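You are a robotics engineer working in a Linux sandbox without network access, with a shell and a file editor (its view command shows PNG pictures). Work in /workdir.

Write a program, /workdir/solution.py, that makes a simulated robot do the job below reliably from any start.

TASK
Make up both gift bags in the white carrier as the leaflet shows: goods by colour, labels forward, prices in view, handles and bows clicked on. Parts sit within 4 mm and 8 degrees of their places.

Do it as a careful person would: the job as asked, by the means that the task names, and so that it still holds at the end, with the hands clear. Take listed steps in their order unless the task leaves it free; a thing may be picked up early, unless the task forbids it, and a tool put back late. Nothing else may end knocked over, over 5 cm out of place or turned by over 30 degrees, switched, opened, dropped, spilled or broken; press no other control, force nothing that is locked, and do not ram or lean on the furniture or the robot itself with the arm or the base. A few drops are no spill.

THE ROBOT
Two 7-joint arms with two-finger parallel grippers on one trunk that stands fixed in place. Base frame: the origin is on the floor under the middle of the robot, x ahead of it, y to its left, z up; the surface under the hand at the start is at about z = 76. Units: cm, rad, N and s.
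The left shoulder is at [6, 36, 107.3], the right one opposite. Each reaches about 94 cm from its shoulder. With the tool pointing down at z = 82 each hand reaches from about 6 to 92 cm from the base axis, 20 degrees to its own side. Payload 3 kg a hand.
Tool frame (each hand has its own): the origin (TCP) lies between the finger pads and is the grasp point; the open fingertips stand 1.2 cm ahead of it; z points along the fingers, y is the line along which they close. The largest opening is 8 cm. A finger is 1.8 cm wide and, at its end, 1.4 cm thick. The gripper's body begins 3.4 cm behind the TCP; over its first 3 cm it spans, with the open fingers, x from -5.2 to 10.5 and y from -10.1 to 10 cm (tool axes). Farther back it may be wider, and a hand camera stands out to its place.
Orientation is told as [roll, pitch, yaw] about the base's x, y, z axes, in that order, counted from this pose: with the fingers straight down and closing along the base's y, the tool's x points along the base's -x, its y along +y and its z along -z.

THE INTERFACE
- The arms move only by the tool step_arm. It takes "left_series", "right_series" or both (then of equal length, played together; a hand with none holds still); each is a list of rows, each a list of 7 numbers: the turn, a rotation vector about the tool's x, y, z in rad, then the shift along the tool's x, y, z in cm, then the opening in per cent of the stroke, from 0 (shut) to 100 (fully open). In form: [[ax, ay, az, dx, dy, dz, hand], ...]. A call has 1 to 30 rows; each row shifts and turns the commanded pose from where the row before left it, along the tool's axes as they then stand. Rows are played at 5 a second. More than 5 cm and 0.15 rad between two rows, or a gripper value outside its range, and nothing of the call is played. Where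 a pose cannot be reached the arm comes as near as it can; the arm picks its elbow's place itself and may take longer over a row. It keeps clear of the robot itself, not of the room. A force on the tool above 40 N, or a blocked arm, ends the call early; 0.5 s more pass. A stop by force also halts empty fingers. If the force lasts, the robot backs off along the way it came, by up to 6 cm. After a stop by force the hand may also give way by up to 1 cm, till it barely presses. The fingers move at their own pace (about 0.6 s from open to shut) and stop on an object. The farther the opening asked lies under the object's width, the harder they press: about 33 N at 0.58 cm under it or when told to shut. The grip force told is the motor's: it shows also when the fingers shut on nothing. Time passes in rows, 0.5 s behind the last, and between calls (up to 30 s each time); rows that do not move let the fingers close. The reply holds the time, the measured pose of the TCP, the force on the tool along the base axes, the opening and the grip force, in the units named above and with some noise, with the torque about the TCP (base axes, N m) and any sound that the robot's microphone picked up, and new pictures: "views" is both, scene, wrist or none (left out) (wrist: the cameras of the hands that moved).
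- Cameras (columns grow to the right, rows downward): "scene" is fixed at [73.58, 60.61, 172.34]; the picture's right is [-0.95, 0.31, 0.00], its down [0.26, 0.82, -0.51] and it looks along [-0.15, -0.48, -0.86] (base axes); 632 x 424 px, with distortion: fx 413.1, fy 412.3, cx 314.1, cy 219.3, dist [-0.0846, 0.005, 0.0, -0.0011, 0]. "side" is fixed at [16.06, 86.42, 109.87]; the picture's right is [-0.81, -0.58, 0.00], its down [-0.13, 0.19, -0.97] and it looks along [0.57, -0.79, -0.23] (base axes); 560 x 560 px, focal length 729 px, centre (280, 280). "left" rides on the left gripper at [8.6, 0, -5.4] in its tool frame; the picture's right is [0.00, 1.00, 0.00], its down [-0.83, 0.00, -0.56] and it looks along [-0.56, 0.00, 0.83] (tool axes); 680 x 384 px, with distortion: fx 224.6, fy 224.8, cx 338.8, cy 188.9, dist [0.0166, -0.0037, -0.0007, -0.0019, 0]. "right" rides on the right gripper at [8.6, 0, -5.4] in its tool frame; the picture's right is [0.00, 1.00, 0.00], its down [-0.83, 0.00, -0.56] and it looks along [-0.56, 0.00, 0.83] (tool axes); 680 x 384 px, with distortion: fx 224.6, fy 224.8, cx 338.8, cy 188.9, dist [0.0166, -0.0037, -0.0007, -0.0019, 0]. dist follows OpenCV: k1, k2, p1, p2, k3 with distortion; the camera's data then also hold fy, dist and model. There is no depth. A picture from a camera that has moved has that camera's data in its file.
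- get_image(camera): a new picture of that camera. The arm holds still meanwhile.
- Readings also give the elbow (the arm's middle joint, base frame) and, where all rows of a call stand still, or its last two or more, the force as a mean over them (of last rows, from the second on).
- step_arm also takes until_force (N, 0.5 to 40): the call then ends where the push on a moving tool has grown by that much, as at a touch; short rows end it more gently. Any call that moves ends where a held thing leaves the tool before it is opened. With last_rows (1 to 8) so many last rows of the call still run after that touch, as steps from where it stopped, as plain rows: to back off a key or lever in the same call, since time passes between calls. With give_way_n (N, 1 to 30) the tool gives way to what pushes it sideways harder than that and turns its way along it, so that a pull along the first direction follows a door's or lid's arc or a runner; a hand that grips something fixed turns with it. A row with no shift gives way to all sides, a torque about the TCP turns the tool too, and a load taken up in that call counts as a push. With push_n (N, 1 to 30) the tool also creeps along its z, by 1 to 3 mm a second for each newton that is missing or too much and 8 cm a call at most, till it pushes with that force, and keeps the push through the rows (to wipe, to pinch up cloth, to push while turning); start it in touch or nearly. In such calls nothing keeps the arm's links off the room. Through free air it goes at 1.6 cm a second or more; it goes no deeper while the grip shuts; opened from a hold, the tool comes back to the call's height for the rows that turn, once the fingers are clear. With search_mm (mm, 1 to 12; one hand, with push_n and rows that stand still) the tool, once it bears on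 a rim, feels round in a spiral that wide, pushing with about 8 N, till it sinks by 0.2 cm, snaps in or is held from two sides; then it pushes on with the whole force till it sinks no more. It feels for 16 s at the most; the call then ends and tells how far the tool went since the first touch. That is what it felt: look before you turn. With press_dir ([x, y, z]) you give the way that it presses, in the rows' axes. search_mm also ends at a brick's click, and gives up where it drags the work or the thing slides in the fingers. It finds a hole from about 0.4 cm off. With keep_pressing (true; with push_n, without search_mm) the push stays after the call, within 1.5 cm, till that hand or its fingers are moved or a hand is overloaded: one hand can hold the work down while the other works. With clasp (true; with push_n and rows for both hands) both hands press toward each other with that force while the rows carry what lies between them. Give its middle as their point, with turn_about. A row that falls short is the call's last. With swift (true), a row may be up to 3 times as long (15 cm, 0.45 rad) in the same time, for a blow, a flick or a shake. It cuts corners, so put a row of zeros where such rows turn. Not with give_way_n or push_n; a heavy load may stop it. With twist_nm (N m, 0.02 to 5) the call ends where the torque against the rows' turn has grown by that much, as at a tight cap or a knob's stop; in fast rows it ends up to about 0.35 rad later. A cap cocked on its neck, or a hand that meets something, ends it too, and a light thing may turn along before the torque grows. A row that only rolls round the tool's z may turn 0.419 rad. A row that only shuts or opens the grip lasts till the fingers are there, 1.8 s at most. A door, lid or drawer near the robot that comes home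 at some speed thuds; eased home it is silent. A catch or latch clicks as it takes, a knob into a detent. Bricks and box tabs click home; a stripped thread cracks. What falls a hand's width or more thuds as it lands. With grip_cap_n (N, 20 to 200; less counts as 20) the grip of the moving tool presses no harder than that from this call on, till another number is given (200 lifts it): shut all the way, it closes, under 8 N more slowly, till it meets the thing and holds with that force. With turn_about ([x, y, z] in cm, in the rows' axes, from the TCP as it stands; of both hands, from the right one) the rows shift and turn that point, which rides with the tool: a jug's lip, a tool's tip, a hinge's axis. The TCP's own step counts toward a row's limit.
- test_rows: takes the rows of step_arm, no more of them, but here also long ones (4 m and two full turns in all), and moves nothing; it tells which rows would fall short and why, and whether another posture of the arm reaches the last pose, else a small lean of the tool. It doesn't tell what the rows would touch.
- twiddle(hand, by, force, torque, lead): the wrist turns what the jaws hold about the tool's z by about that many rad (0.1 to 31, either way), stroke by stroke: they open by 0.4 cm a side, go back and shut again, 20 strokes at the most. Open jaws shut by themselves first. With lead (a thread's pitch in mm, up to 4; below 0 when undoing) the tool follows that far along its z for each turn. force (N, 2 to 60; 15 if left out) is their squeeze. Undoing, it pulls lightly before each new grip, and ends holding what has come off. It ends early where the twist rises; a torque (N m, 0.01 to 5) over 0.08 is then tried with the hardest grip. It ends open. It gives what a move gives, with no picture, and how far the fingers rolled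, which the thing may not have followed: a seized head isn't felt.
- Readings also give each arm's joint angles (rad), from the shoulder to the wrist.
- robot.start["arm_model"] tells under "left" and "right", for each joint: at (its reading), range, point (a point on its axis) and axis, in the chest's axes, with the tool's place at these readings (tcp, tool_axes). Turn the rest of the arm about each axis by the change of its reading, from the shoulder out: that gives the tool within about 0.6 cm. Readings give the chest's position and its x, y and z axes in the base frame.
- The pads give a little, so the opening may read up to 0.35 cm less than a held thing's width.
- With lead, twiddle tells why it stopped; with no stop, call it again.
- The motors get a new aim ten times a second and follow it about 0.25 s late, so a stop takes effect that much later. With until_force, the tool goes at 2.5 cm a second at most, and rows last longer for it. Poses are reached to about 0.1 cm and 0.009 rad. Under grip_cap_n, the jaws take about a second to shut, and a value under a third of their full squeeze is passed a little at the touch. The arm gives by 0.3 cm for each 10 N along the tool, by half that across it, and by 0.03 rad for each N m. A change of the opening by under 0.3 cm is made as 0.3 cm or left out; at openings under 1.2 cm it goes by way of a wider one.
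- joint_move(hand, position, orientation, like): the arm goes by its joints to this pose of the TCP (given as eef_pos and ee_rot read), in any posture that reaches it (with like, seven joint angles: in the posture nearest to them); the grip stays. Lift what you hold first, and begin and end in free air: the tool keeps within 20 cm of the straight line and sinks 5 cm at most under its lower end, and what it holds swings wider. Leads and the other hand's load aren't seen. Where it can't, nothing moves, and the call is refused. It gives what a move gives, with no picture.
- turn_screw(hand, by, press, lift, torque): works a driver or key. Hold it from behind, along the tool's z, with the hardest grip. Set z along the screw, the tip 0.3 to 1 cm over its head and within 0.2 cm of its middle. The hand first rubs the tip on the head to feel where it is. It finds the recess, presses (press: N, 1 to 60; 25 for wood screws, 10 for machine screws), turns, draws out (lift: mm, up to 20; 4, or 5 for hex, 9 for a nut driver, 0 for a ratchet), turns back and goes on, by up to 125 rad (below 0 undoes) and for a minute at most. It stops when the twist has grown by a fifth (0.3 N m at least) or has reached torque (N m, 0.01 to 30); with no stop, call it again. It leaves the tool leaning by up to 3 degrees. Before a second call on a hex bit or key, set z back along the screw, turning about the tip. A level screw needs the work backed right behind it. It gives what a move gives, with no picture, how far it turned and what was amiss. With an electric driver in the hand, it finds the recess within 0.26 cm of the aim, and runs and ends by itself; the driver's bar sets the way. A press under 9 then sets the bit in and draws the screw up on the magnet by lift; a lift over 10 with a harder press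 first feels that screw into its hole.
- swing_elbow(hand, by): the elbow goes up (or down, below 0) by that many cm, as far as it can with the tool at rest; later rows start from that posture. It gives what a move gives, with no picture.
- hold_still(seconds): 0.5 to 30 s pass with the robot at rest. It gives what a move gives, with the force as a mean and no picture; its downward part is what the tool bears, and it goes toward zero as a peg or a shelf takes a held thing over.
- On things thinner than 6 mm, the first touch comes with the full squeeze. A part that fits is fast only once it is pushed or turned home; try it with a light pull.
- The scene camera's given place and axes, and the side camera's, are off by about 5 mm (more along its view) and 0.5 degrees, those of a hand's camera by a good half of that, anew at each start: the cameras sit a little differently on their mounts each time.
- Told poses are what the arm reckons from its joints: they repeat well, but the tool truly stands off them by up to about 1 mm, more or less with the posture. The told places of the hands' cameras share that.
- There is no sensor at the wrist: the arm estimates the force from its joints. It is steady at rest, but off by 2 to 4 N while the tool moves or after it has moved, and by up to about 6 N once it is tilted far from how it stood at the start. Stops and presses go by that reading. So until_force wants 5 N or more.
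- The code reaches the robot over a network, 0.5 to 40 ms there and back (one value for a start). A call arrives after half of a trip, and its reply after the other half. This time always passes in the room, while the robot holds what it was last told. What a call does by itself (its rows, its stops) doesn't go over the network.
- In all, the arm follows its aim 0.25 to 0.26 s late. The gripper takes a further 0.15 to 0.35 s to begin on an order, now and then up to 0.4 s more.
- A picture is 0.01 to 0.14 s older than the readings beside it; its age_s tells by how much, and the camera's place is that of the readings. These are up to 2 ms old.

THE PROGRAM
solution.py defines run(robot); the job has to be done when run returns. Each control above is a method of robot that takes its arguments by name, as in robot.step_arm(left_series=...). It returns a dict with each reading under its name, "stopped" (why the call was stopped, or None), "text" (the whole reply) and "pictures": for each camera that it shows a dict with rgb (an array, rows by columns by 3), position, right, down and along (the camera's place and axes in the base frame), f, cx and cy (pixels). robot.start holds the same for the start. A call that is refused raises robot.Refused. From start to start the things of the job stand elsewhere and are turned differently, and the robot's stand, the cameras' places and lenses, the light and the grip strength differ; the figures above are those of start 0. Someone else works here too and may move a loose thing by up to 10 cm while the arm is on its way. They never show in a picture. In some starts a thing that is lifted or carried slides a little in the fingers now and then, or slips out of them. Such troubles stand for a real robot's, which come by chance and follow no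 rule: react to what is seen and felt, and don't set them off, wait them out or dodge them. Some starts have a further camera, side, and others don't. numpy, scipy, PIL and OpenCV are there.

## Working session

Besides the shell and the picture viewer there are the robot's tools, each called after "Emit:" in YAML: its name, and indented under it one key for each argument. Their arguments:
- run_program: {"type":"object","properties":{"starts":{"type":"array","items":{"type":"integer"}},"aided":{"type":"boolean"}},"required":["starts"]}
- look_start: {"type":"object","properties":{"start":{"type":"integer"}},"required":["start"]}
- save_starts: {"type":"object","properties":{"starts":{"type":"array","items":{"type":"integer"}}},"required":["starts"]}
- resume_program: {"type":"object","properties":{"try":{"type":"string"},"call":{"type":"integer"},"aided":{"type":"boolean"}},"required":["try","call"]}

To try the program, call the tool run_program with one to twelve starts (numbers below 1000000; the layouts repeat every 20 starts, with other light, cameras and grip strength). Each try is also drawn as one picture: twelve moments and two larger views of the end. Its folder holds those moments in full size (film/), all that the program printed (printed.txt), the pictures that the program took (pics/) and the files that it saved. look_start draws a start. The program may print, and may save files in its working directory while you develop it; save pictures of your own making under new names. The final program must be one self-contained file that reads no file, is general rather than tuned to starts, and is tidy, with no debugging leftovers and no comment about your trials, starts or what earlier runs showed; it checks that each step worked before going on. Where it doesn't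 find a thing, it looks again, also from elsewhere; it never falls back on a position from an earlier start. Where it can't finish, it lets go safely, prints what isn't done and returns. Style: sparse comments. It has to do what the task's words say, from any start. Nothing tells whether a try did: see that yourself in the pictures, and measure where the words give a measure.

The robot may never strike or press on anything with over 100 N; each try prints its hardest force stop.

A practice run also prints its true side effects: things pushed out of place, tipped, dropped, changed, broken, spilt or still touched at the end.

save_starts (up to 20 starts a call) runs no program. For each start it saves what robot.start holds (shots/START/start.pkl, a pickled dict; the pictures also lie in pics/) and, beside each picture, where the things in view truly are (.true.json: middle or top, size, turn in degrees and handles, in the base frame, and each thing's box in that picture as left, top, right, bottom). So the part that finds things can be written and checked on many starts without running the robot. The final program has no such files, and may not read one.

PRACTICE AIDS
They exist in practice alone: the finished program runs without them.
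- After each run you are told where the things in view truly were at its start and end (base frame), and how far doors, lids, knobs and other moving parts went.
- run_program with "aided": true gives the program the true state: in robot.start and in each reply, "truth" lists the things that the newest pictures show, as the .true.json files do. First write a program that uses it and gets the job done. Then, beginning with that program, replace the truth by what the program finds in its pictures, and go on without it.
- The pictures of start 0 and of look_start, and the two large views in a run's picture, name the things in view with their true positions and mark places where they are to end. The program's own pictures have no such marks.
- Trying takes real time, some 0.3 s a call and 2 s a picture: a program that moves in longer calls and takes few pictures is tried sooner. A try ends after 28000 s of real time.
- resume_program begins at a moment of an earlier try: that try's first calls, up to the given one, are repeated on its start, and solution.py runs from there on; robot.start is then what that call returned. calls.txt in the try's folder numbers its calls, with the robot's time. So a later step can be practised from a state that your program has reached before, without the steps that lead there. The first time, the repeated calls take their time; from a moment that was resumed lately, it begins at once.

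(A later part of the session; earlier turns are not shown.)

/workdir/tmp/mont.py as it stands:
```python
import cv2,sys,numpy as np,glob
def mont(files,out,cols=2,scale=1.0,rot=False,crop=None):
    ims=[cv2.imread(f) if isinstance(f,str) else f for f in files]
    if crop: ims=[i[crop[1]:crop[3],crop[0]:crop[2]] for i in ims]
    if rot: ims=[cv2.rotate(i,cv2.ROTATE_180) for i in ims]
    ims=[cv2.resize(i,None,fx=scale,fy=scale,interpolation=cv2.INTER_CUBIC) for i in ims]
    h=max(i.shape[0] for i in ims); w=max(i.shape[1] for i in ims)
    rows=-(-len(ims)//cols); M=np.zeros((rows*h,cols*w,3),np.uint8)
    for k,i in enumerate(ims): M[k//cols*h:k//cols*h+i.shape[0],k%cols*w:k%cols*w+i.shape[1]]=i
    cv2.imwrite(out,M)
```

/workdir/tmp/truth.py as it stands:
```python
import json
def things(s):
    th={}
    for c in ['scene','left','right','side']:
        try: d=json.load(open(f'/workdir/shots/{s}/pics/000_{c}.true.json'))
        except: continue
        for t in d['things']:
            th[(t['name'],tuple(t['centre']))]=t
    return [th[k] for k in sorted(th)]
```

```bash
cd /workdir && cat src/d_sight.py src/e_calib.py
```

```text
# ---------------------------------------------------------------- pictures

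def ramp(x, low, high):
    return np.clip((x - low) / (high - low), 0, 1)


def tint(rgb, colour):
    """How surely white-balanced pixels have this colour, from 0 to 1."""
    r, g, b = np.moveaxis(np.log(np.maximum(rgb, 0) + 0.03), -1, 0)
    if colour == "purple":
        return ramp(b - g, 0.08, 0.3) * ramp(b - r, -0.15, 0.0)
    return ramp(r - b, 0.55, 1.0) * ramp(g - b, 0.05, 0.2) * ramp(r - g, 0.2, 0.35)


def sample(image, pixels):
    flat = pixels.reshape(-1, pixels.shape[-2], 2).astype(np.float32)
    values = cv2.remap(image, flat, None, cv2.INTER_LINEAR, borderMode=cv2.BORDER_REPLICATE)
    return values.reshape(pixels.shape[:-1] + image.shape[2:])


class Lens:
    """What is learnt about one hand camera: how it truly sits, and what white looks like to it."""

    def __init__(self):
        self.fix, self.white = np.eye(4), np.array([200, 180, 160], np.float32)


class View:
    """An undistorted picture, with the bodies (shape, frame) of the robot that stood in the way."""

    def __init__(self, picture, lens, screens):
        self.K = np.array([[picture["f"], 0, picture["cx"]], [0, picture.get("fy", picture["f"]), picture["cy"]], [0, 0, 1]])
        self.size = np.array(picture["rgb"].shape[1::-1])
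        maps = cv2.initUndistortRectifyMap(self.K, np.array(picture.get("dist", np.zeros(5))), None, self.K,
                                           tuple(self.size), cv2.CV_32FC1)
        self.raw = cv2.remap(picture["rgb"], *maps, cv2.INTER_CUBIC, borderMode=cv2.BORDER_REPLICATE)
        U, _, V = np.linalg.svd(np.array([picture["right"], picture["down"], picture["along"]]).T)
        self.told, self.lens, self.screens = frame(picture["position"], U @ V), lens, screens

    @property
    def pose(self):
        return self.told @ self.lens.fix

    @property
    def rgb(self):
        return self.raw / self.lens.white

    @property
    def pale(self):
        return np.minimum.reduce(cv2.split(self.rgb))

    def project(self, points):
        local = apply(inv(self.pose), points)
        return local[..., :2] / np.maximum(local[..., 2:], 1e-3) * np.diag(self.K)[:2] + self.K[:2, 2]

    def rays(self, pixels):
        return unit(np.concatenate([(pixels - self.K[:2, 2]) / np.diag(self.K)[:2], np.ones_like(pixels[..., :1])], -1))

    def shows(self, points, bodies=(), grow=0.15):
        pixels = self.project(points)
        shown = ((pixels > 4) & (pixels < self.size - (5, 26))).all(1)
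        for shape, T in (*self.screens, *bodies):
            if shown.any():
                shown[shown] = ~shape.hides(T, self.pose[:3, 3], points[shown], grow)
        return shown


# ---------------------------------------------------------------- fitting shapes to pictures

def outline(shape, T, eye):
    """The edges of a shape that show from the eye: points, tangents, inward hints, looks, and which bound it."""
    e = shape.edges
    toward = apply(inv(T), eye) - e[:, :3]
    one, other = (toward * e[:, 6:9]).sum(1) > 0, (toward * e[:, 9:12]).sum(1) > 0
    bend = (e[:, 6:9] * e[:, 9:12]).sum(1)
    keep = (one != other) | (one & other & ((bend < 0.5) | (bend > 0.99995)))
    keep[keep] = ~shape.hides(T, eye, apply(T, e[keep, :3]), -0.03)
    e, R = e[keep], T[:3, :3].T
    return apply(T, e[:, :3]), e[:, 3:6] @ R, -(e[:, 6:9] + e[:, 9:12]) @ R, e[:, 12], (one != other)[keep]


def edge_cues(thing, T, view, bodies, reach):
    """For each edge point in view: the picture's normal there, and where and how strongly edges lie along it."""
    points, tangents, inward, looks, bounding = outline(thing.shape, T, view.pose[:3, 3])
    pixels = view.project(points)
    along = view.project(points + 0.01 * tangents) - pixels
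    keep = view.shows(points, bodies) & (np.linalg.norm(along, axis=1) > 1e-4 * view.K[0, 0] / 3)
    if keep.sum() < 3:
        return None
    points, pixels, along, looks, bounding = points[keep], pixels[keep], unit(along[keep]), looks[keep], bounding[keep]
    normals = along[:, ::-1] * (1, -1)
    inward = view.project(points + 0.01 * inward[keep]) - pixels
    normals *= np.where((normals * inward).sum(1, keepdims=True) > 0, -1, 1)
    steps = np.arange(-reach - 3, reach + 4.0)
    grid, rgb = pixels[:, None] + steps[:, None] * normals[:, None], view.rgb
    profile = sum(sample(rgb, grid + k * along[:, None]) for k in (-1.5, 0, 1.5)) / 3
    slope = np.linalg.norm(profile[:, 3:-1] - profile[:, 1:-3], axis=2)
    before, here, after = slope[:, :-2], slope[:, 1:-1], slope[:, 2:]
    peak = (here > before) & (here >= after)
    offsets = steps[3:-3] + 0.5 * (after - before) / np.maximum(2 * here - before - after, 1e-6) * peak
    contrast = here / (profile[:, 3:-3].mean(2) + 0.25)
    weights = peak * contrast ** 2 / (contrast ** 2 + 0.08 ** 2)
    if thing.colour and (looks == TINT).any():
        own = tint(profile, thing.colour)
        inside, outside = own[:, 1:-5], own[:, 6:]
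        gate = np.where(bounding[:, None], inside * (1 - 0.7 * outside), np.minimum(inside, outside) * 0.6)
        weights *= np.where(looks[:, None] == TINT, gate, 0.6)
    return points, pixels, normals, offsets, weights


def adjoint(T, centre):
    """Maps a small motion in the frame T to one in world axes about the centre."""
    R, A = T[:3, :3], np.zeros((6, 6))
    A[:3, :3], A[3:, 3:], A[:3, 3:] = R, R, np.cross(T[:3, 3] - centre, R.T).T
    return A


class Belief:
    """A frame that a thing is tied to, and how far (cm, degrees) it may be off along and about that frame's axes."""

    def __init__(self, thing, anchor, spread, start=None):
        self.thing, self.anchor, self.spread = thing, anchor, np.array(spread) * ([1] * 3 + [np.pi / 180] * 3)
        self.prior = self.pose = thing.pose if start is None else start
        self.score = self.support = 0.0


def fit(beliefs, views, others=(), reach=12, play=0.04):
    """Moves the beliefs, and each camera a little, till the things' edges and prints meet those in the views."""
    centre, n = beliefs[0].thing.middle, len(beliefs)
    about = lambda x: shift(*centre) @ twist(x) @ shift(*-centre)
    drift = np.zeros((len(views), 6))
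    for blur in [b for b in (reach / 2.5, reach / 6) if b > 1.5] + [1.2]:
        cues = []
        for i, belief in enumerate(beliefs):
            bodies = [(t.shape, t.pose) for t in others] + [(b.thing.shape, b.pose) for b in beliefs if b is not belief]
            for j, view in enumerate(views):
                T = about(-drift[j]) @ belief.pose
                for cue in (edge_cues(belief.thing, T, view, bodies, int(2.5 * blur + 1)),
                            *(p.cues(T, view, bodies, 2.5 * blur + 1) for p in belief.thing.prints)):
                    if cue is not None:
                        cues.append((i, j, apply(inv(T), cue[0]), *cue[1:]))
        for sigma in blur * np.array([1, 1, 0.85, 0.7, 0.6, 0.5]):
            H, g, tally = np.zeros((6 * (n + len(views)),) * 2), np.zeros(6 * (n + len(views))), np.zeros((n, 2))
            for i, j, local, pixels, normals, offsets, weights in cues:
                view, points = views[j], apply(about(-drift[j]) @ beliefs[i].pose, local)
                now, C = view.project(points), view.pose
                miss = offsets - ((now - pixels) * normals).sum(1, keepdims=True)
                odds = weights * np.exp(-0.5 * (miss / sigma) ** 2)
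                total = odds.sum(1)
                trust, miss = total / (total + 0.1), (odds * miss).sum(1) / (total + 1e-9)
                pull = np.c_[normals * view.K[0, 0], -(normals * (now - view.K[:2, 2])).sum(1)] @ C[:3, :3].T
                pull /= ((points - C[:3, 3]) @ C[:3, 2])[:, None]
                J = np.c_[pull, np.cross(points - centre, pull)]
                w = trust * min(1, 120 / len(points)) / (0.7 + 0.3 * sigma) ** 2
                rows = np.r_[6 * i:6 * i + 6, 6 * (n + j):6 * (n + j) + 6]
                J = np.c_[J, -J]
                H[np.ix_(rows, rows)] += J.T @ (J * w[:, None])
                g[rows] += J.T @ (w * miss)
                tally[i] += np.minimum(total / 0.25, 1).sum(), len(points)
            ties = [(b.anchor, b.spread, shift(*-centre) @ b.pose @ inv(b.prior) @ shift(*centre)) for b in beliefs]
            ties += [(v.pose, np.array([play] * 3 + [0.001] * 3), twist(x)) for v, x in zip(views, drift)]
            for k, (anchor, spread, gone) in enumerate(ties):
                W = np.linalg.inv(adjoint(anchor, centre)) / spread[:, None]
                H[6 * k:6 * k + 6, 6 * k:6 * k + 6] += W.T @ W
                g[6 * k:6 * k + 6] -= W.T @ W @ np.r_[gone[:3, 3], rotvec(gone)]
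            step = np.linalg.solve(H, g).reshape(-1, 6)
            drift += step[n:]
            for belief, x, (met, seen) in zip(beliefs, step, tally):
                belief.pose, belief.score, belief.support = about(x) @ belief.pose, met / max(seen, 10), met
    return drift


# ---------------------------------------------------------------- calibrating a hand camera on the scene itself

def features(view):
    grey = cv2.createCLAHE(2, (6, 4)).apply(cv2.cvtColor(view.raw, cv2.COLOR_RGB2GRAY))
    keys, marks = cv2.SIFT_create(1200, contrastThreshold=0.02, enable_precise_upscale=True).detectAndCompute(grey, None)
    if len(keys) < 10:
        return np.zeros((0, 3)), np.zeros((0, 128))
    rays = view.rays(np.array([k.pt for k in keys]))
    free = view.shows(apply(view.pose, 60 * rays), grow=0.3)
    return rays[free], np.sqrt(marks / marks.sum(1, keepdims=True))[free]


def skew(A, B, a, b):
    """By how many pixels paired rays of two cameras miss each other."""
    a, b = np.einsum("nij,nj->ni", A[:, :3, :3], a), np.einsum("nij,nj->ni", B[:, :3, :3], b)
    base = unit(B[:, :3, 3] - A[:, :3, 3])
    across, other = np.cross(base, a), np.cross(base, b)
    return 224 * (across * b).sum(1) / np.sqrt((across ** 2).sum(1) + (other ** 2).sum(1) + 1e-6)


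def calibrate(arms, views):
    """Finds how the cameras sit on the hands, and their white, from views of the resting scene."""
    found, told = [features(v) for v in views], np.array([v.told for v in views])
    which, pairs = np.array([int(v.lens is arms[1].lens) for v in views]), []
    for i, j in itertools.combinations(range(len(views)), 2):
        if min(len(found[i][0]), len(found[j][0])) < 10 or apart(told[i], told[j])[0] < 2:
            continue
        alike = found[i][1] @ found[j][1].T
        best, gaps = alike.argmax(1), np.sqrt(np.maximum(2 - 2 * np.partition(alike, -2, 1)[:, -2:], 0))
        sure = np.nonzero((gaps[:, 1] < 0.8 * gaps[:, 0]) & (alike.argmax(0)[best] == np.arange(len(best))))[0]
        a, b = found[i][0][sure], found[j][0][best[sure]]
        near = np.abs(skew(told[[i] * len(a)], told[[j] * len(a)], a, b)) < 8
        if near.sum() >= 8 and near.mean() > 0.4:
            pairs.append(np.c_[np.tile((i, j), (near.sum(), 1)), a[near], b[near]])
    pairs = np.vstack(pairs)
    first, second, spread = pairs[:, 0].astype(int), pairs[:, 1].astype(int), np.tile([0.3] * 3 + [0.005] * 3, 2)

    def misses(x):
        cameras = told @ np.array([twist(x[:6]), twist(x[6:])])[which]
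        return np.r_[skew(cameras[first], cameras[second], pairs[:, 2:5], pairs[:, 5:]), 0.3 * x / spread]

    x = np.zeros(12)
    for scale in (2, 0.4):
        x = least_squares(misses, x, loss="cauchy", f_scale=scale, x_scale=spread).x
    cloth = np.array([(a, b, TABLE) for a in range(60, 90) for b in range(-50, 50, 2)], float)
    for arm, fix in zip(arms, x.reshape(2, 6)):
        arm.lens.fix = twist(fix)
        colours = np.vstack([sample(v.raw, v.project(cloth)[None])[0][v.shows(cloth)] for v in views if v.lens is arm.lens])
        level = colours.min(1)
        arm.lens.white = np.median(colours[level >= np.percentile(level, 65)], 0).astype(np.float32)
```

```bash
cd /workdir && cat src/f_find.py; cat tmp/lib.py; cat tmp/tr.py
```

```text
# ---------------------------------------------------------------- finding things anywhere on the table

AREA = np.array([(46, -64, TABLE + 0.2), (100, 64, TABLE + 21)])
VOXEL = 0.4
UPRIGHT, TUMBLED = (1, 1, 0.4, 0.3, 0.3, 10), (1, 1, 0.6, 10, 10, 10)


def on_plane(view, image, origin, across, down, size):
    """The picture laid out on a grid of points, with zero for those that the camera can't see."""
    H = view.K @ inv(view.pose)[:3] @ np.array([(*across, 0), (*down, 0), (*origin, 1)]).T
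    laid = cv2.warpPerspective(image, H, size, flags=cv2.INTER_LINEAR | cv2.WARP_INVERSE_MAP)
    if H[2, 2] + min(0, H[2, 0] * size[0]) + min(0, H[2, 1] * size[1]) < 0:
        laid[H[2, 0] * np.arange(size[0]) + H[2, 1] * np.arange(size[1])[:, None] + H[2, 2] < 0] = 0
    return laid


def best_views(thing, pose, views, count=8):
    """The views that show most of a thing."""
    points = apply(pose, thing.shape.corners[::max(1, len(thing.shape.corners) // 12)])
    worth = np.array([v.shows(points).mean() / apart(v.pose, frame(points.mean(0)))[0] for v in views])
    return [views[i] for i in np.argsort(-worth)[:count] if worth[i] > 0]


def refined(thing, pose, views, others, spread, reach=10):
    """The belief that a guessed pose leads to."""
    trial = Thing(thing.kind, thing.colour, pose)
    belief = Belief(trial, frame(trial.middle), spread)
    near = [t for t in others if np.linalg.norm(t.middle - trial.middle) < t.shape.radius + 22]
    views = best_views(thing, pose, views)
    if views:
        fit([belief], views, near, reach)
    return belief


def find_printed(thing, views, others):
    """The most likely belief about an upright thing whose flat print faces the robot."""
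    level, yaws, step = {"leaflet": (TABLE, range(-18, 19, 6), 1.5), "carrier": (TABLE, range(-19, 20, 2), 0.5),
                         "flag": (TABLE + 0.8, range(-24, 25, 12), 0.5)}[thing.kind]
    own = thing.prints[0]
    small = cv2.resize(own.image, None, fx=0.5, fy=0.5, interpolation=cv2.INTER_AREA)
    m, span = own.MARGIN, int(62 / own.step / 2)
    corner = own.points[m:m + 2, m:m + 2].mean((0, 1))
    across, down = 2 * (own.points[m, m + 1] - own.points[m, m]), 2 * (own.points[m + 1, m] - own.points[m, m])
    size = small.shape[1] + 2 * span, small.shape[0] + 2
    frames = [upright(x, 0, level, yaw - 90) for yaw in yaws for x in np.arange(50, 98, step)]
    scores = np.zeros((len(frames), 2 * span + 1))
    for view in views:
        image = cv2.GaussianBlur(view.pale, (0, 0), 1)
        for score, T in zip(scores, frames):
            if apply(inv(T), view.pose[:3, 3])[1] < corner[1] - 4:
                laid = on_plane(view, image, apply(T, corner - span * across - down), T[:3, :3] @ across, T[:3, :3] @ down, size)
                score += np.maximum(cv2.matchTemplate(laid, small, cv2.TM_CCOEFF_NORMED).max(0), 0) ** 4
    best = zip(*np.unravel_index(np.argsort(-scores, None)[:2000], scores.shape))
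    poses = [frames[i] @ frame((j - span) * across) for i, j in best]
    poses = [T for T in poses if all(apart(T, t.pose)[0] > 2.5 for t in others if t.kind == thing.kind)]
    spread = (1, 1, 0.1, 0.3, 3 if thing.kind == "flag" else 0.3, 6)
    beliefs = [refined(thing, T, views, others, spread) for T in distinct(poses, (0, 0, 0), 3, 2.5)]
    for belief in beliefs:
        belief.score = sum(own.likeness(belief.pose, v) for v in views) / np.linalg.norm(stripes(own.image, 11))
    return max(beliefs, key=lambda b: b.score, default=None)


def covered(view, bodies):
    mask = np.zeros(view.size[::-1], np.uint8)
    mask[-26:] = 1
    for shape, T in bodies:
        for solid in shape.solids:
            corners = apply(T, solid.corners)
            if solid.look != CLEAR and apply(inv(view.pose), corners)[:, 2].min() > 0.5:
                cv2.fillConvexPoly(mask, cv2.convexHull(view.project(corners).round().astype(np.int32)), 1)
    return cv2.dilate(mask, np.ones((5, 5)))


def occupancy(colour, views, others):
    """For each voxel over the table that no other thing fills, the share of the views in which it has this colour."""
    nx, ny, nz = ((AREA[1] - AREA[0]) / VOXEL).astype(int)
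    sums = np.zeros((nz, nx, ny, 2), np.float32)
    for view in views:
        rgb = view.rgb
        own, rival = (cv2.dilate(tint(rgb, c), np.ones((2, 2))) for c in sorted(COLOURS, key=colour.__ne__))
        free = 1 - covered(view, [*view.screens, *((t.shape, t.pose) for t in others if t.colour)])
        image = np.dstack([own * free, (1 - 0.7 * rival) * free]).astype(np.float32)
        for k in range(nz):
            sums[k] += on_plane(view, image, AREA[0] + k * VOXEL * EZ, VOXEL * EY, VOXEL * EX, (ny, nx))
    volume = np.moveaxis(sums[..., 0] / (sums[..., 1] + 0.6), 0, -1)
    cells = np.argwhere(volume > 0.15)
    for other in others:
        local = apply(inv(other.pose), AREA[0] + VOXEL * cells)
        near = np.nonzero(((local > other.shape.low - 0.4) & (local < other.shape.high + 0.4)).all(1))[0]
        volume[tuple(cells[near[other.shape.gap(local[near]) < (0.3 if other.colour else 0)]].T)] = 0
    return volume


@lru_cache(None)
def rests(kind):
    """The ways a part can stand, and those it can lie: its frames on a support."""
    lying = {"tote": [], "bow": [turn(EY, roll) @ turn(EX, tilt) @ turn(EZ, face) for roll in (-20, 0, 20)
                                 for tilt in (60, 82, 104) for face in (0, 180)]}.get(kind, [turn(EX, 90)])
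    yaws = range(0, 360, {"tote": 6, "handle": 6}.get(kind, 15))
    return [[turn(EZ, yaw) @ shift(0, 0, -apply(tilt, SHAPES[kind].corners)[:, 2].min()) @ tilt for tilt in tilts for yaw in yaws]
            for tilts in ([np.eye(4)], lying) if tilts]


@lru_cache(None)
def probes(kind):
    """Points that must have the part's colour, the first being its anchor, and points round it that should not."""
    shape, random = SHAPES[kind], np.random.default_rng(0)
    tinted = Shape([s for s in shape.solids if s.look == TINT])
    anchor, lowest = {"handle": ((0, 0, 16.1), 4), "tote": ((0, -5.2, 9.1), 8),
                      "gel": ((0, 0, 15.4), 10.5)}.get(kind, ((0, 0, 4.5), -1))
    points = random.uniform((*shape.low[:2] - 2, lowest), shape.high + 2, (30000, 3))
    gap = tinted.gap(points)
    return np.vstack([anchor, points[(gap > -0.4) & (gap < -0.05)][:120]]), points[(gap > 0.4) & (gap < 1)][:120]


def guesses(kind, frames, volume):
    """Poses and their scores, by how well the part fills a patch of its colour and no more."""
    core, shell = probes(kind)
    pad, poses, scores = 55, [], []
    wide = np.ascontiguousarray(np.pad(volume ** 2, pad))
    strides, wide = np.array(wide.strides) // wide.itemsize, wide.ravel()
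    spots = [np.argwhere(layer > 0.45) for layer in np.moveaxis(volume, 2, 0)]
    for T in frames:
        anchor = apply(T, core[0])
        inner, outer = (np.round((apply(T, p) - anchor) / VOXEL).astype(int) @ strides for p in (core, shell))
        heights = anchor[2] + np.array([0, 0.4, 0.8] + [-0.4, 1.3] * (kind == "bow")) - (AREA[0, 2] - TABLE)
        cells = np.vstack([np.c_[spots[k], np.full(len(spots[k]), k)] for k in np.unique(np.round(heights / VOXEL).astype(int))])
        at = (cells + pad) @ strides
        for count, kept in ((16, 300), (None, 12)):
            score = wide[at[:, None] + inner[:count]].mean(1) - 0.5 * wide[at[:, None] + outer[:count]].mean(1)
            order = np.argsort(-score)[:kept]
            cells, at, score = cells[order], at[order], score[order]
        poses += [moved(T, AREA[0] + VOXEL * cell - anchor) for cell in cells]
        scores += list(score)
    return [poses[i] for i in np.argsort(scores)[::-1]]


def distinct(poses, middle, count, far, wide=180):
    """The first poses that differ from each other by a distance or an angle."""
    poses, kept = np.array(poses).reshape(-1, 4, 4), []
    while len(poses) and len(kept) < count:
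        kept.append(poses[0])
        away = np.linalg.norm((poses - poses[0]) @ np.r_[middle, 1], axis=1)
        poses = poses[(away > far) | (np.einsum("nij,ij->n", poses[:, :3, :3], poses[0, :3, :3]) < 1 + 2 * np.cos(np.radians(wide)))]
    return kept


def find_tinted(thing, views, others):
    """The most likely belief about a coloured part, wherever it stands or lies."""
    volume, middle = occupancy(thing.colour, views, others), thing.shape.middle
    families = [guesses(thing.kind, frames, volume) for frames in rests(thing.kind)]
    refine = lambda poses: [refined(thing, T, views, others, spread_for(thing, T)) for T in poses]
    firsts = (8, 1.5, 15) if thing.kind == "tote" else (3, 2.5)
    best = max(refine([T for poses in families for T in distinct(poses, middle, *firsts)]),
               key=lambda b: b.score + 0.2 * (standing(b.pose) and thing.kind != "bow"), default=None)
    if best and thing.kind == "bow":
        near = [[T for T in poses if np.linalg.norm(apply(T - best.pose, middle)) < 2] for poses in families]
        best = max([best] + refine(distinct(near[0], middle, 2, 9, 25) + distinct(near[1], middle, 12, 9, 25)), key=lambda b: b.score)
    for angle in {"bow": (180, 180), "tote": (180,), "gel": (90, 45, -45)}.get(thing.kind, ()) if best else ():
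        best = max([best] + refine([best.pose @ turn(EZ, angle)]), key=lambda b: b.score)
    return best


def standing(pose):
    return pose[2, 2] > 0.98


def spread_for(thing, pose):
    return UPRIGHT if standing(pose) and thing.kind != "bow" else TUMBLED


def greenness(rgb):
    r, g, b = np.moveaxis(np.log(np.maximum(rgb, 0) + 0.03), -1, 0)
    return ramp(g - r, 0.03, 0.15) * ramp(g - b, 0.1, 0.3)


def face_evidence(thing, pose, views, bodies):
    """How well the views bear out which way a part faces."""
    if thing.kind == "pouf":
        leaf = apply(pose, LEAF)
        return sum(greenness(sample(v.rgb, v.project(leaf)[None])[0]) @ v.shows(leaf, bodies) for v in views) / 2
    return sum(p.likeness(pose, v, bodies, 4) for v in views for p in thing.prints)


def orient(thing, views, others):
    """Turns a bottle or pouf about its own axis to where its label or leaf shows, if it does."""
    views, bodies = best_views(thing, thing.pose, views, 6), [(t.shape, t.pose) for t in others if t.colour]
    if thing.kind == "pouf":
        turns = [turn(EZ, a) @ shift(0, 0, 4.5) @ turn(EY, b) @ shift(0, 0, -4.5) for a in (0, 180)
                 for b in ((0,) if standing(thing.pose) else (0, 180))]
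    else:
        turns = [turn(EZ, a) for a in range(0, 360, 6)]
    evidence = np.array([face_evidence(thing, thing.pose @ T, views, bodies) for T in turns])
    thing.faced = evidence.max() > 2
    if thing.faced:
        thing.put(thing.pose @ turns[evidence.argmax()])


SURE = {"leaflet": 0.8, "carrier": 0.6, "flag": 0.4, "tote": 0.35, "gel": 0.27, "mist": 0.3, "pouf": 0.62, "handle": 0.4, "bow": 0.42}


def find(thing, views, others):
    """Searches the whole table for a thing; tells whether it was found."""
    belief = (find_tinted if thing.colour else find_printed)(thing, views, others)
    if belief is None or belief.score < SURE[thing.kind]:
        return False
    thing.put(belief.pose)
    if thing.kind == "mist" and not standing(thing.pose):
        thing.put(thing.pose @ turn(EZ, heading(thing.pose[2, :2]) - 90))
        thing.faced = False
    elif thing.kind in ("gel", "mist", "pouf"):
        orient(thing, views, others)
        thing.put(refined(thing, thing.pose, views, others, spread_for(thing, thing.pose), 6).pose)
    if standing(thing.pose) and thing.pose[0, 1] * {"handle": 1, "mist": -(not thing.faced)}.get(thing.kind, 0) < 0:
        thing.put(thing.pose @ turn(EZ, 180))
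    return True


def find_stand(kind, held, slots, views, others):
    """The board that things stand in, from where they are and where its slots lie."""
    stand = Thing(kind)
    poses = [upright(*t.pose[:2, 3], TABLE, heading(t.pose[:3, 0])) @ inv(slot) for t in held for slot in slots]
    best = max((refined(stand, T, views, others, (1, 1, 0.1, 0.3, 0.3, 4), 12) for T in poses), key=lambda b: b.score, default=None)
    stand.pose = best.pose if best and best.score > 0.5 else None
    return stand


def colours_shown(leaflet, views):
    """The colours of the left and the right bag in the leaflet's first panel."""
    patch = [[(u + du, 0, 20 + dv) for du in (-1, 0, 1) for dv in (-1, 0, 1)] for u in (-16.5, -10.7)]
    points = apply(leaflet.pose @ turn(EX, -14), patch).reshape(-1, 3)
    lead = 0
    for view in views:
        rgb = sample(view.rgb, view.project(points)[None])[0]
        lead += ((tint(rgb, COLOURS[0]) - tint(rgb, COLOURS[1])) * view.shows(points)) @ np.repeat((1, -1), 9)
    return COLOURS if lead >= 0 else COLOURS[::-1]
import pickle,sys,time,glob,os
sys.path.insert(0,'/workdir/tmp')
from mont import mont
for _f in sorted(glob.glob('/workdir/src/[a-m]_*.py')): exec(compile(open(_f).read(),_f,'exec'))
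np.set_printoptions(precision=2,suppress=True,linewidth=170)
def bright(a,g=0.7): return np.clip((a/255.)**g*255,0,255).astype(np.uint8)
def oldviews(S):
    out=[]
    for s in S:
        L=Lens(); sc=[(fingers(round(s['w'],1)),s['T'])]
        if 'poses' in s:
            o='left' if s['hand']=='right' else 'right'; sc+=[(fingers(round(s['widths'][o],1)),s['poses'][o]),(PALM,s['poses'][o])]
        v=View(s['pic'],L,sc); L.fix=inv(v.told)@s['C']; L.white=np.float32({'left':(195,162,140),'right':(190,176,160)}[s['hand']]); v.tag=s['tag']; out.append(v)
    return out
def overlay(v,items,z=2,others=(),crop=True,size=None,text=''):
    im=cv2.resize(bright(v.raw[...,::-1]),None,fx=z,fy=z,interpolation=cv2.INTER_CUBIC); U=[]
    for k,(sh,T) in enumerate(items):
        P=outline(sh,T,v.pose[:3,3])[0]
        if len(P): P=P[v.shows(P,[b for j,b in enumerate(items) if j!=k]+list(others))]
        for u in (v.project(P)+.5)*z-.5: cv2.circle(im,(int(round(u[0]*8)),int(round(u[1]*8))),6,[(0,255,0),(255,255,0),(0,0,255)][min(k,1)],-1,cv2.LINE_AA,3)
        if k==0: U=v.project(apply(T,sh.corners))*z
    if crop:
        lo,hi=np.clip(U.min(0),0,v.size*z),np.clip(U.max(0),0,v.size*z); c=(lo+hi)/2; r=int(max((hi-lo).max()/2*1.15,40))
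        im=cv2.getRectSubPix(im,(2*r,2*r),(float(c[0]),float(c[1])))
        im=cv2.resize(im,(size or 480,)*2,interpolation=cv2.INTER_AREA if 2*r>(size or 480) else cv2.INTER_CUBIC)
    if v.pose[2,1]>-0.05: im=cv2.rotate(im,cv2.ROTATE_180)
    if text: cv2.putText(im,text,(5,16),0,0.5,(0,0,0),3); cv2.putText(im,text,(5,16),0,0.5,(0,255,255),1)
    return im
def rect(v,T,plane,lim,ppc=40,grid=1,label=''):
    ax,val=plane; u=np.arange(lim[0],lim[1],1/ppc); w=np.arange(lim[3],lim[2],-1/ppc); U,V=np.meshgrid(u,w)
    P=np.stack({'z':[U,V,0*U+val],'y':[U,0*U+val,V],'x':[0*U+val,U,V]}[ax],-1)
    px=v.project(apply(T,P)).astype(np.float32)
    o=bright(cv2.remap(v.raw,px[...,0],px[...,1],cv2.INTER_CUBIC))[...,::-1].copy()
    for a in np.arange(np.ceil(lim[0]),lim[1],grid):
        for b in np.arange(np.ceil(lim[2]),lim[3],grid):
            cv2.drawMarker(o,(int(round((a-lim[0])*ppc)),int(round((lim[3]-b)*ppc))),(0,255,0) if a and b else (255,255,0),cv2.MARKER_CROSS,5,1)
        cv2.putText(o,'%g'%a,(int((a-lim[0])*ppc)-5,12),0,0.4,(255,0,0),1)
    for b in np.arange(np.ceil(lim[2]),lim[3],grid): cv2.putText(o,'%g'%b,(0,int((lim[3]-b)*ppc)+4),0,0.4,(255,0,0),1)
    cv2.putText(o,label+' %s=%g'%plane,(25,30),0,0.55,(0,0,0),2)
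    return o
def p6(T): return np.r_[T[:3,3],Rotation.from_matrix(T[:3,:3]).as_euler('xyz',degrees=True)]
from truth import things as _things
NAMES={'gift tote':'tote','rose pouf':'pouf','shower gel':'gel','body mist':'mist','tote handle':'handle','clip bow':'bow','price flag':'flag','bag carrier':'carrier','bag leaflet':'leaflet'}
def from_truth(ts):
    out=[]
    for t in ts:
        k=[v for n,v in NAMES.items() if n in t['name']]
        if not k: continue
        k=k[0]; c={'purple':'purple','violet':'purple','orange':'orange','citrus':'orange'}.get(t['name'].split()[0])
        if k=='leaflet': continue
        T=upright(*t['centre'],t['yaw'])@turn(EX,t['tilt'] if k!='flag' else -t['tilt'])@shift(0,0,-t['size'][2]/2)
        out.append(Thing(k,c,T))
    return out
OFFS={0:(0,0),1:(0,0),2:(5,5),3:(5,5),4:(0,0),5:(-5,-5),6:(0,10),7:(5,0),8:(5,5),9:(0,0),10:(5,0),11:(0,5),12:(5,5),13:(0,5),14:(5,-10),15:(-5,5),16:(5,-10),17:(0,-5),18:(0,-10),19:(-5,10)}
def load(run):
    run=glob.glob('/workdir/runs/%03d_*'%run)[0] if isinstance(run,int) else run
    V=[]; lenses={}
    for k,s in enumerate(pickle.load(open(run+'/log.pkl','rb'))):
        h=s['hand']; o='left' if h=='right' else 'right'
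        if h not in lenses: lenses[h]=Lens(); lenses[h].fix,lenses[h].white=s['lens']
        sc=[(fingers(round(s['widths'][h],1)),s['poses'][h]),(fingers(round(s['widths'][o],1)),s['poses'][o]),(PALM,s['poses'][o])]
        v=View(dict(s['pic'],rgb=cv2.imdecode(s['png'],1)),lenses[h],sc); v.tag,v.id,v.hand,v.log=s['tag'],k,h,s; del s['png']
        v.things=[Thing(*t) for t in s['things'] if t[0] in SHAPES]; V.append(v)
    return V
def upr(v,txt=True):
    a=bright(v.raw[...,::-1]).copy()
    if v.pose[2,1]>-0.05: a=cv2.rotate(a,cv2.ROTATE_180)
    if txt: cv2.putText(a,f"{v.id} {v.hand[0]} {v.tag}",(10,20),0,0.7,(0,255,0),2)
    return a
def get(v,name): return [t for t in v.things if t.name==name][0]
def truths(V):
    seen={}
    for v in V:
        for t in v.log['truth'] or []: seen[t['name'],tuple(t['centre'])]=t
    return list(seen.values())
def rig_at(V,k):
    """a Rig (no robot) as it stood at view k"""
    s=V[k].log; rig=Rig.__new__(Rig); rig.robot=None; rig.overview=V[:16]; rig.things=V[k].things
    rig.left,rig.right=rig.arms=[Arm(h) for h in HANDS]; rig.left.other,rig.right.other=rig.right,rig.left
    for a in rig.arms:
        a.aim=a.pose=s['poses'][a.name]; a.joints=s['joints'][a.name]; a.width=a.opening=s['widths'][a.name]; a.lens=[v for v in V if v.hand==a.name][0].lens
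    survey_table(rig)
    return rig
def hold(rig,arm,part): arm.load,part.holder=part,arm; part.put(part.pose)
def sheet(ims,cols,f='/workdir/tmp/o.png'):
    h=max(i.shape[0] for i in ims); w=max(i.shape[1] for i in ims); rows=-(-len(ims)//cols); S=np.zeros((rows*h,cols*w,3),np.uint8)
    for k,i in enumerate(ims): S[k//cols*h:k//cols*h+i.shape[0],k%cols*w:k%cols*w+i.shape[1]]=i
    cv2.imwrite(f,S)
import sys,re,glob
# tr.py RUN START [from-regex [to-regex]] [-v]
a=[x for x in sys.argv[1:] if x[:1]!='-']; v='-v' in sys.argv; q='-q' in sys.argv
L=open('/workdir/runs/%03d_start%s/trace.txt'%(int(a[0]),a[1])).read().split('\n')
i=next((k for k,l in enumerate(L) if re.search(a[2] if len(a)>2 else 'INSTALL',l)),0)
j=next((k for k,l in enumerate(L) if k>i and len(a)>3 and re.search(a[3],l)),len(L))
for l in L[i:j]:
    l=re.sub(r"(left|right) joints allow a turn about the tool's z of: \[[^\]]*\]( / )?",'',l)
    l=re.sub(r"stopped in row (\d+) \(\w+ hand\): the force on the tool changed by as much as was asked",r'TOUCH r\1',l).replace("'until_force': ",'uf').replace('tilt ','t')
    l=l.replace("; the commanded pose now lies on the row's line, as far along as the tool got",'')
    l=re.sub(r'(?<=\S) +',' ',l).replace('[ ','[')
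    if not v and l.startswith('  #') and ('view' in l or 1) and not re.search(r'TOUCH|stop|click|thud|sound|push_n|short|left the|\] w [\d.]+ \S',l): continue
    if q and (l.startswith('    fit') or l.startswith('checkpoint')): continue
    print(l[:330])
```

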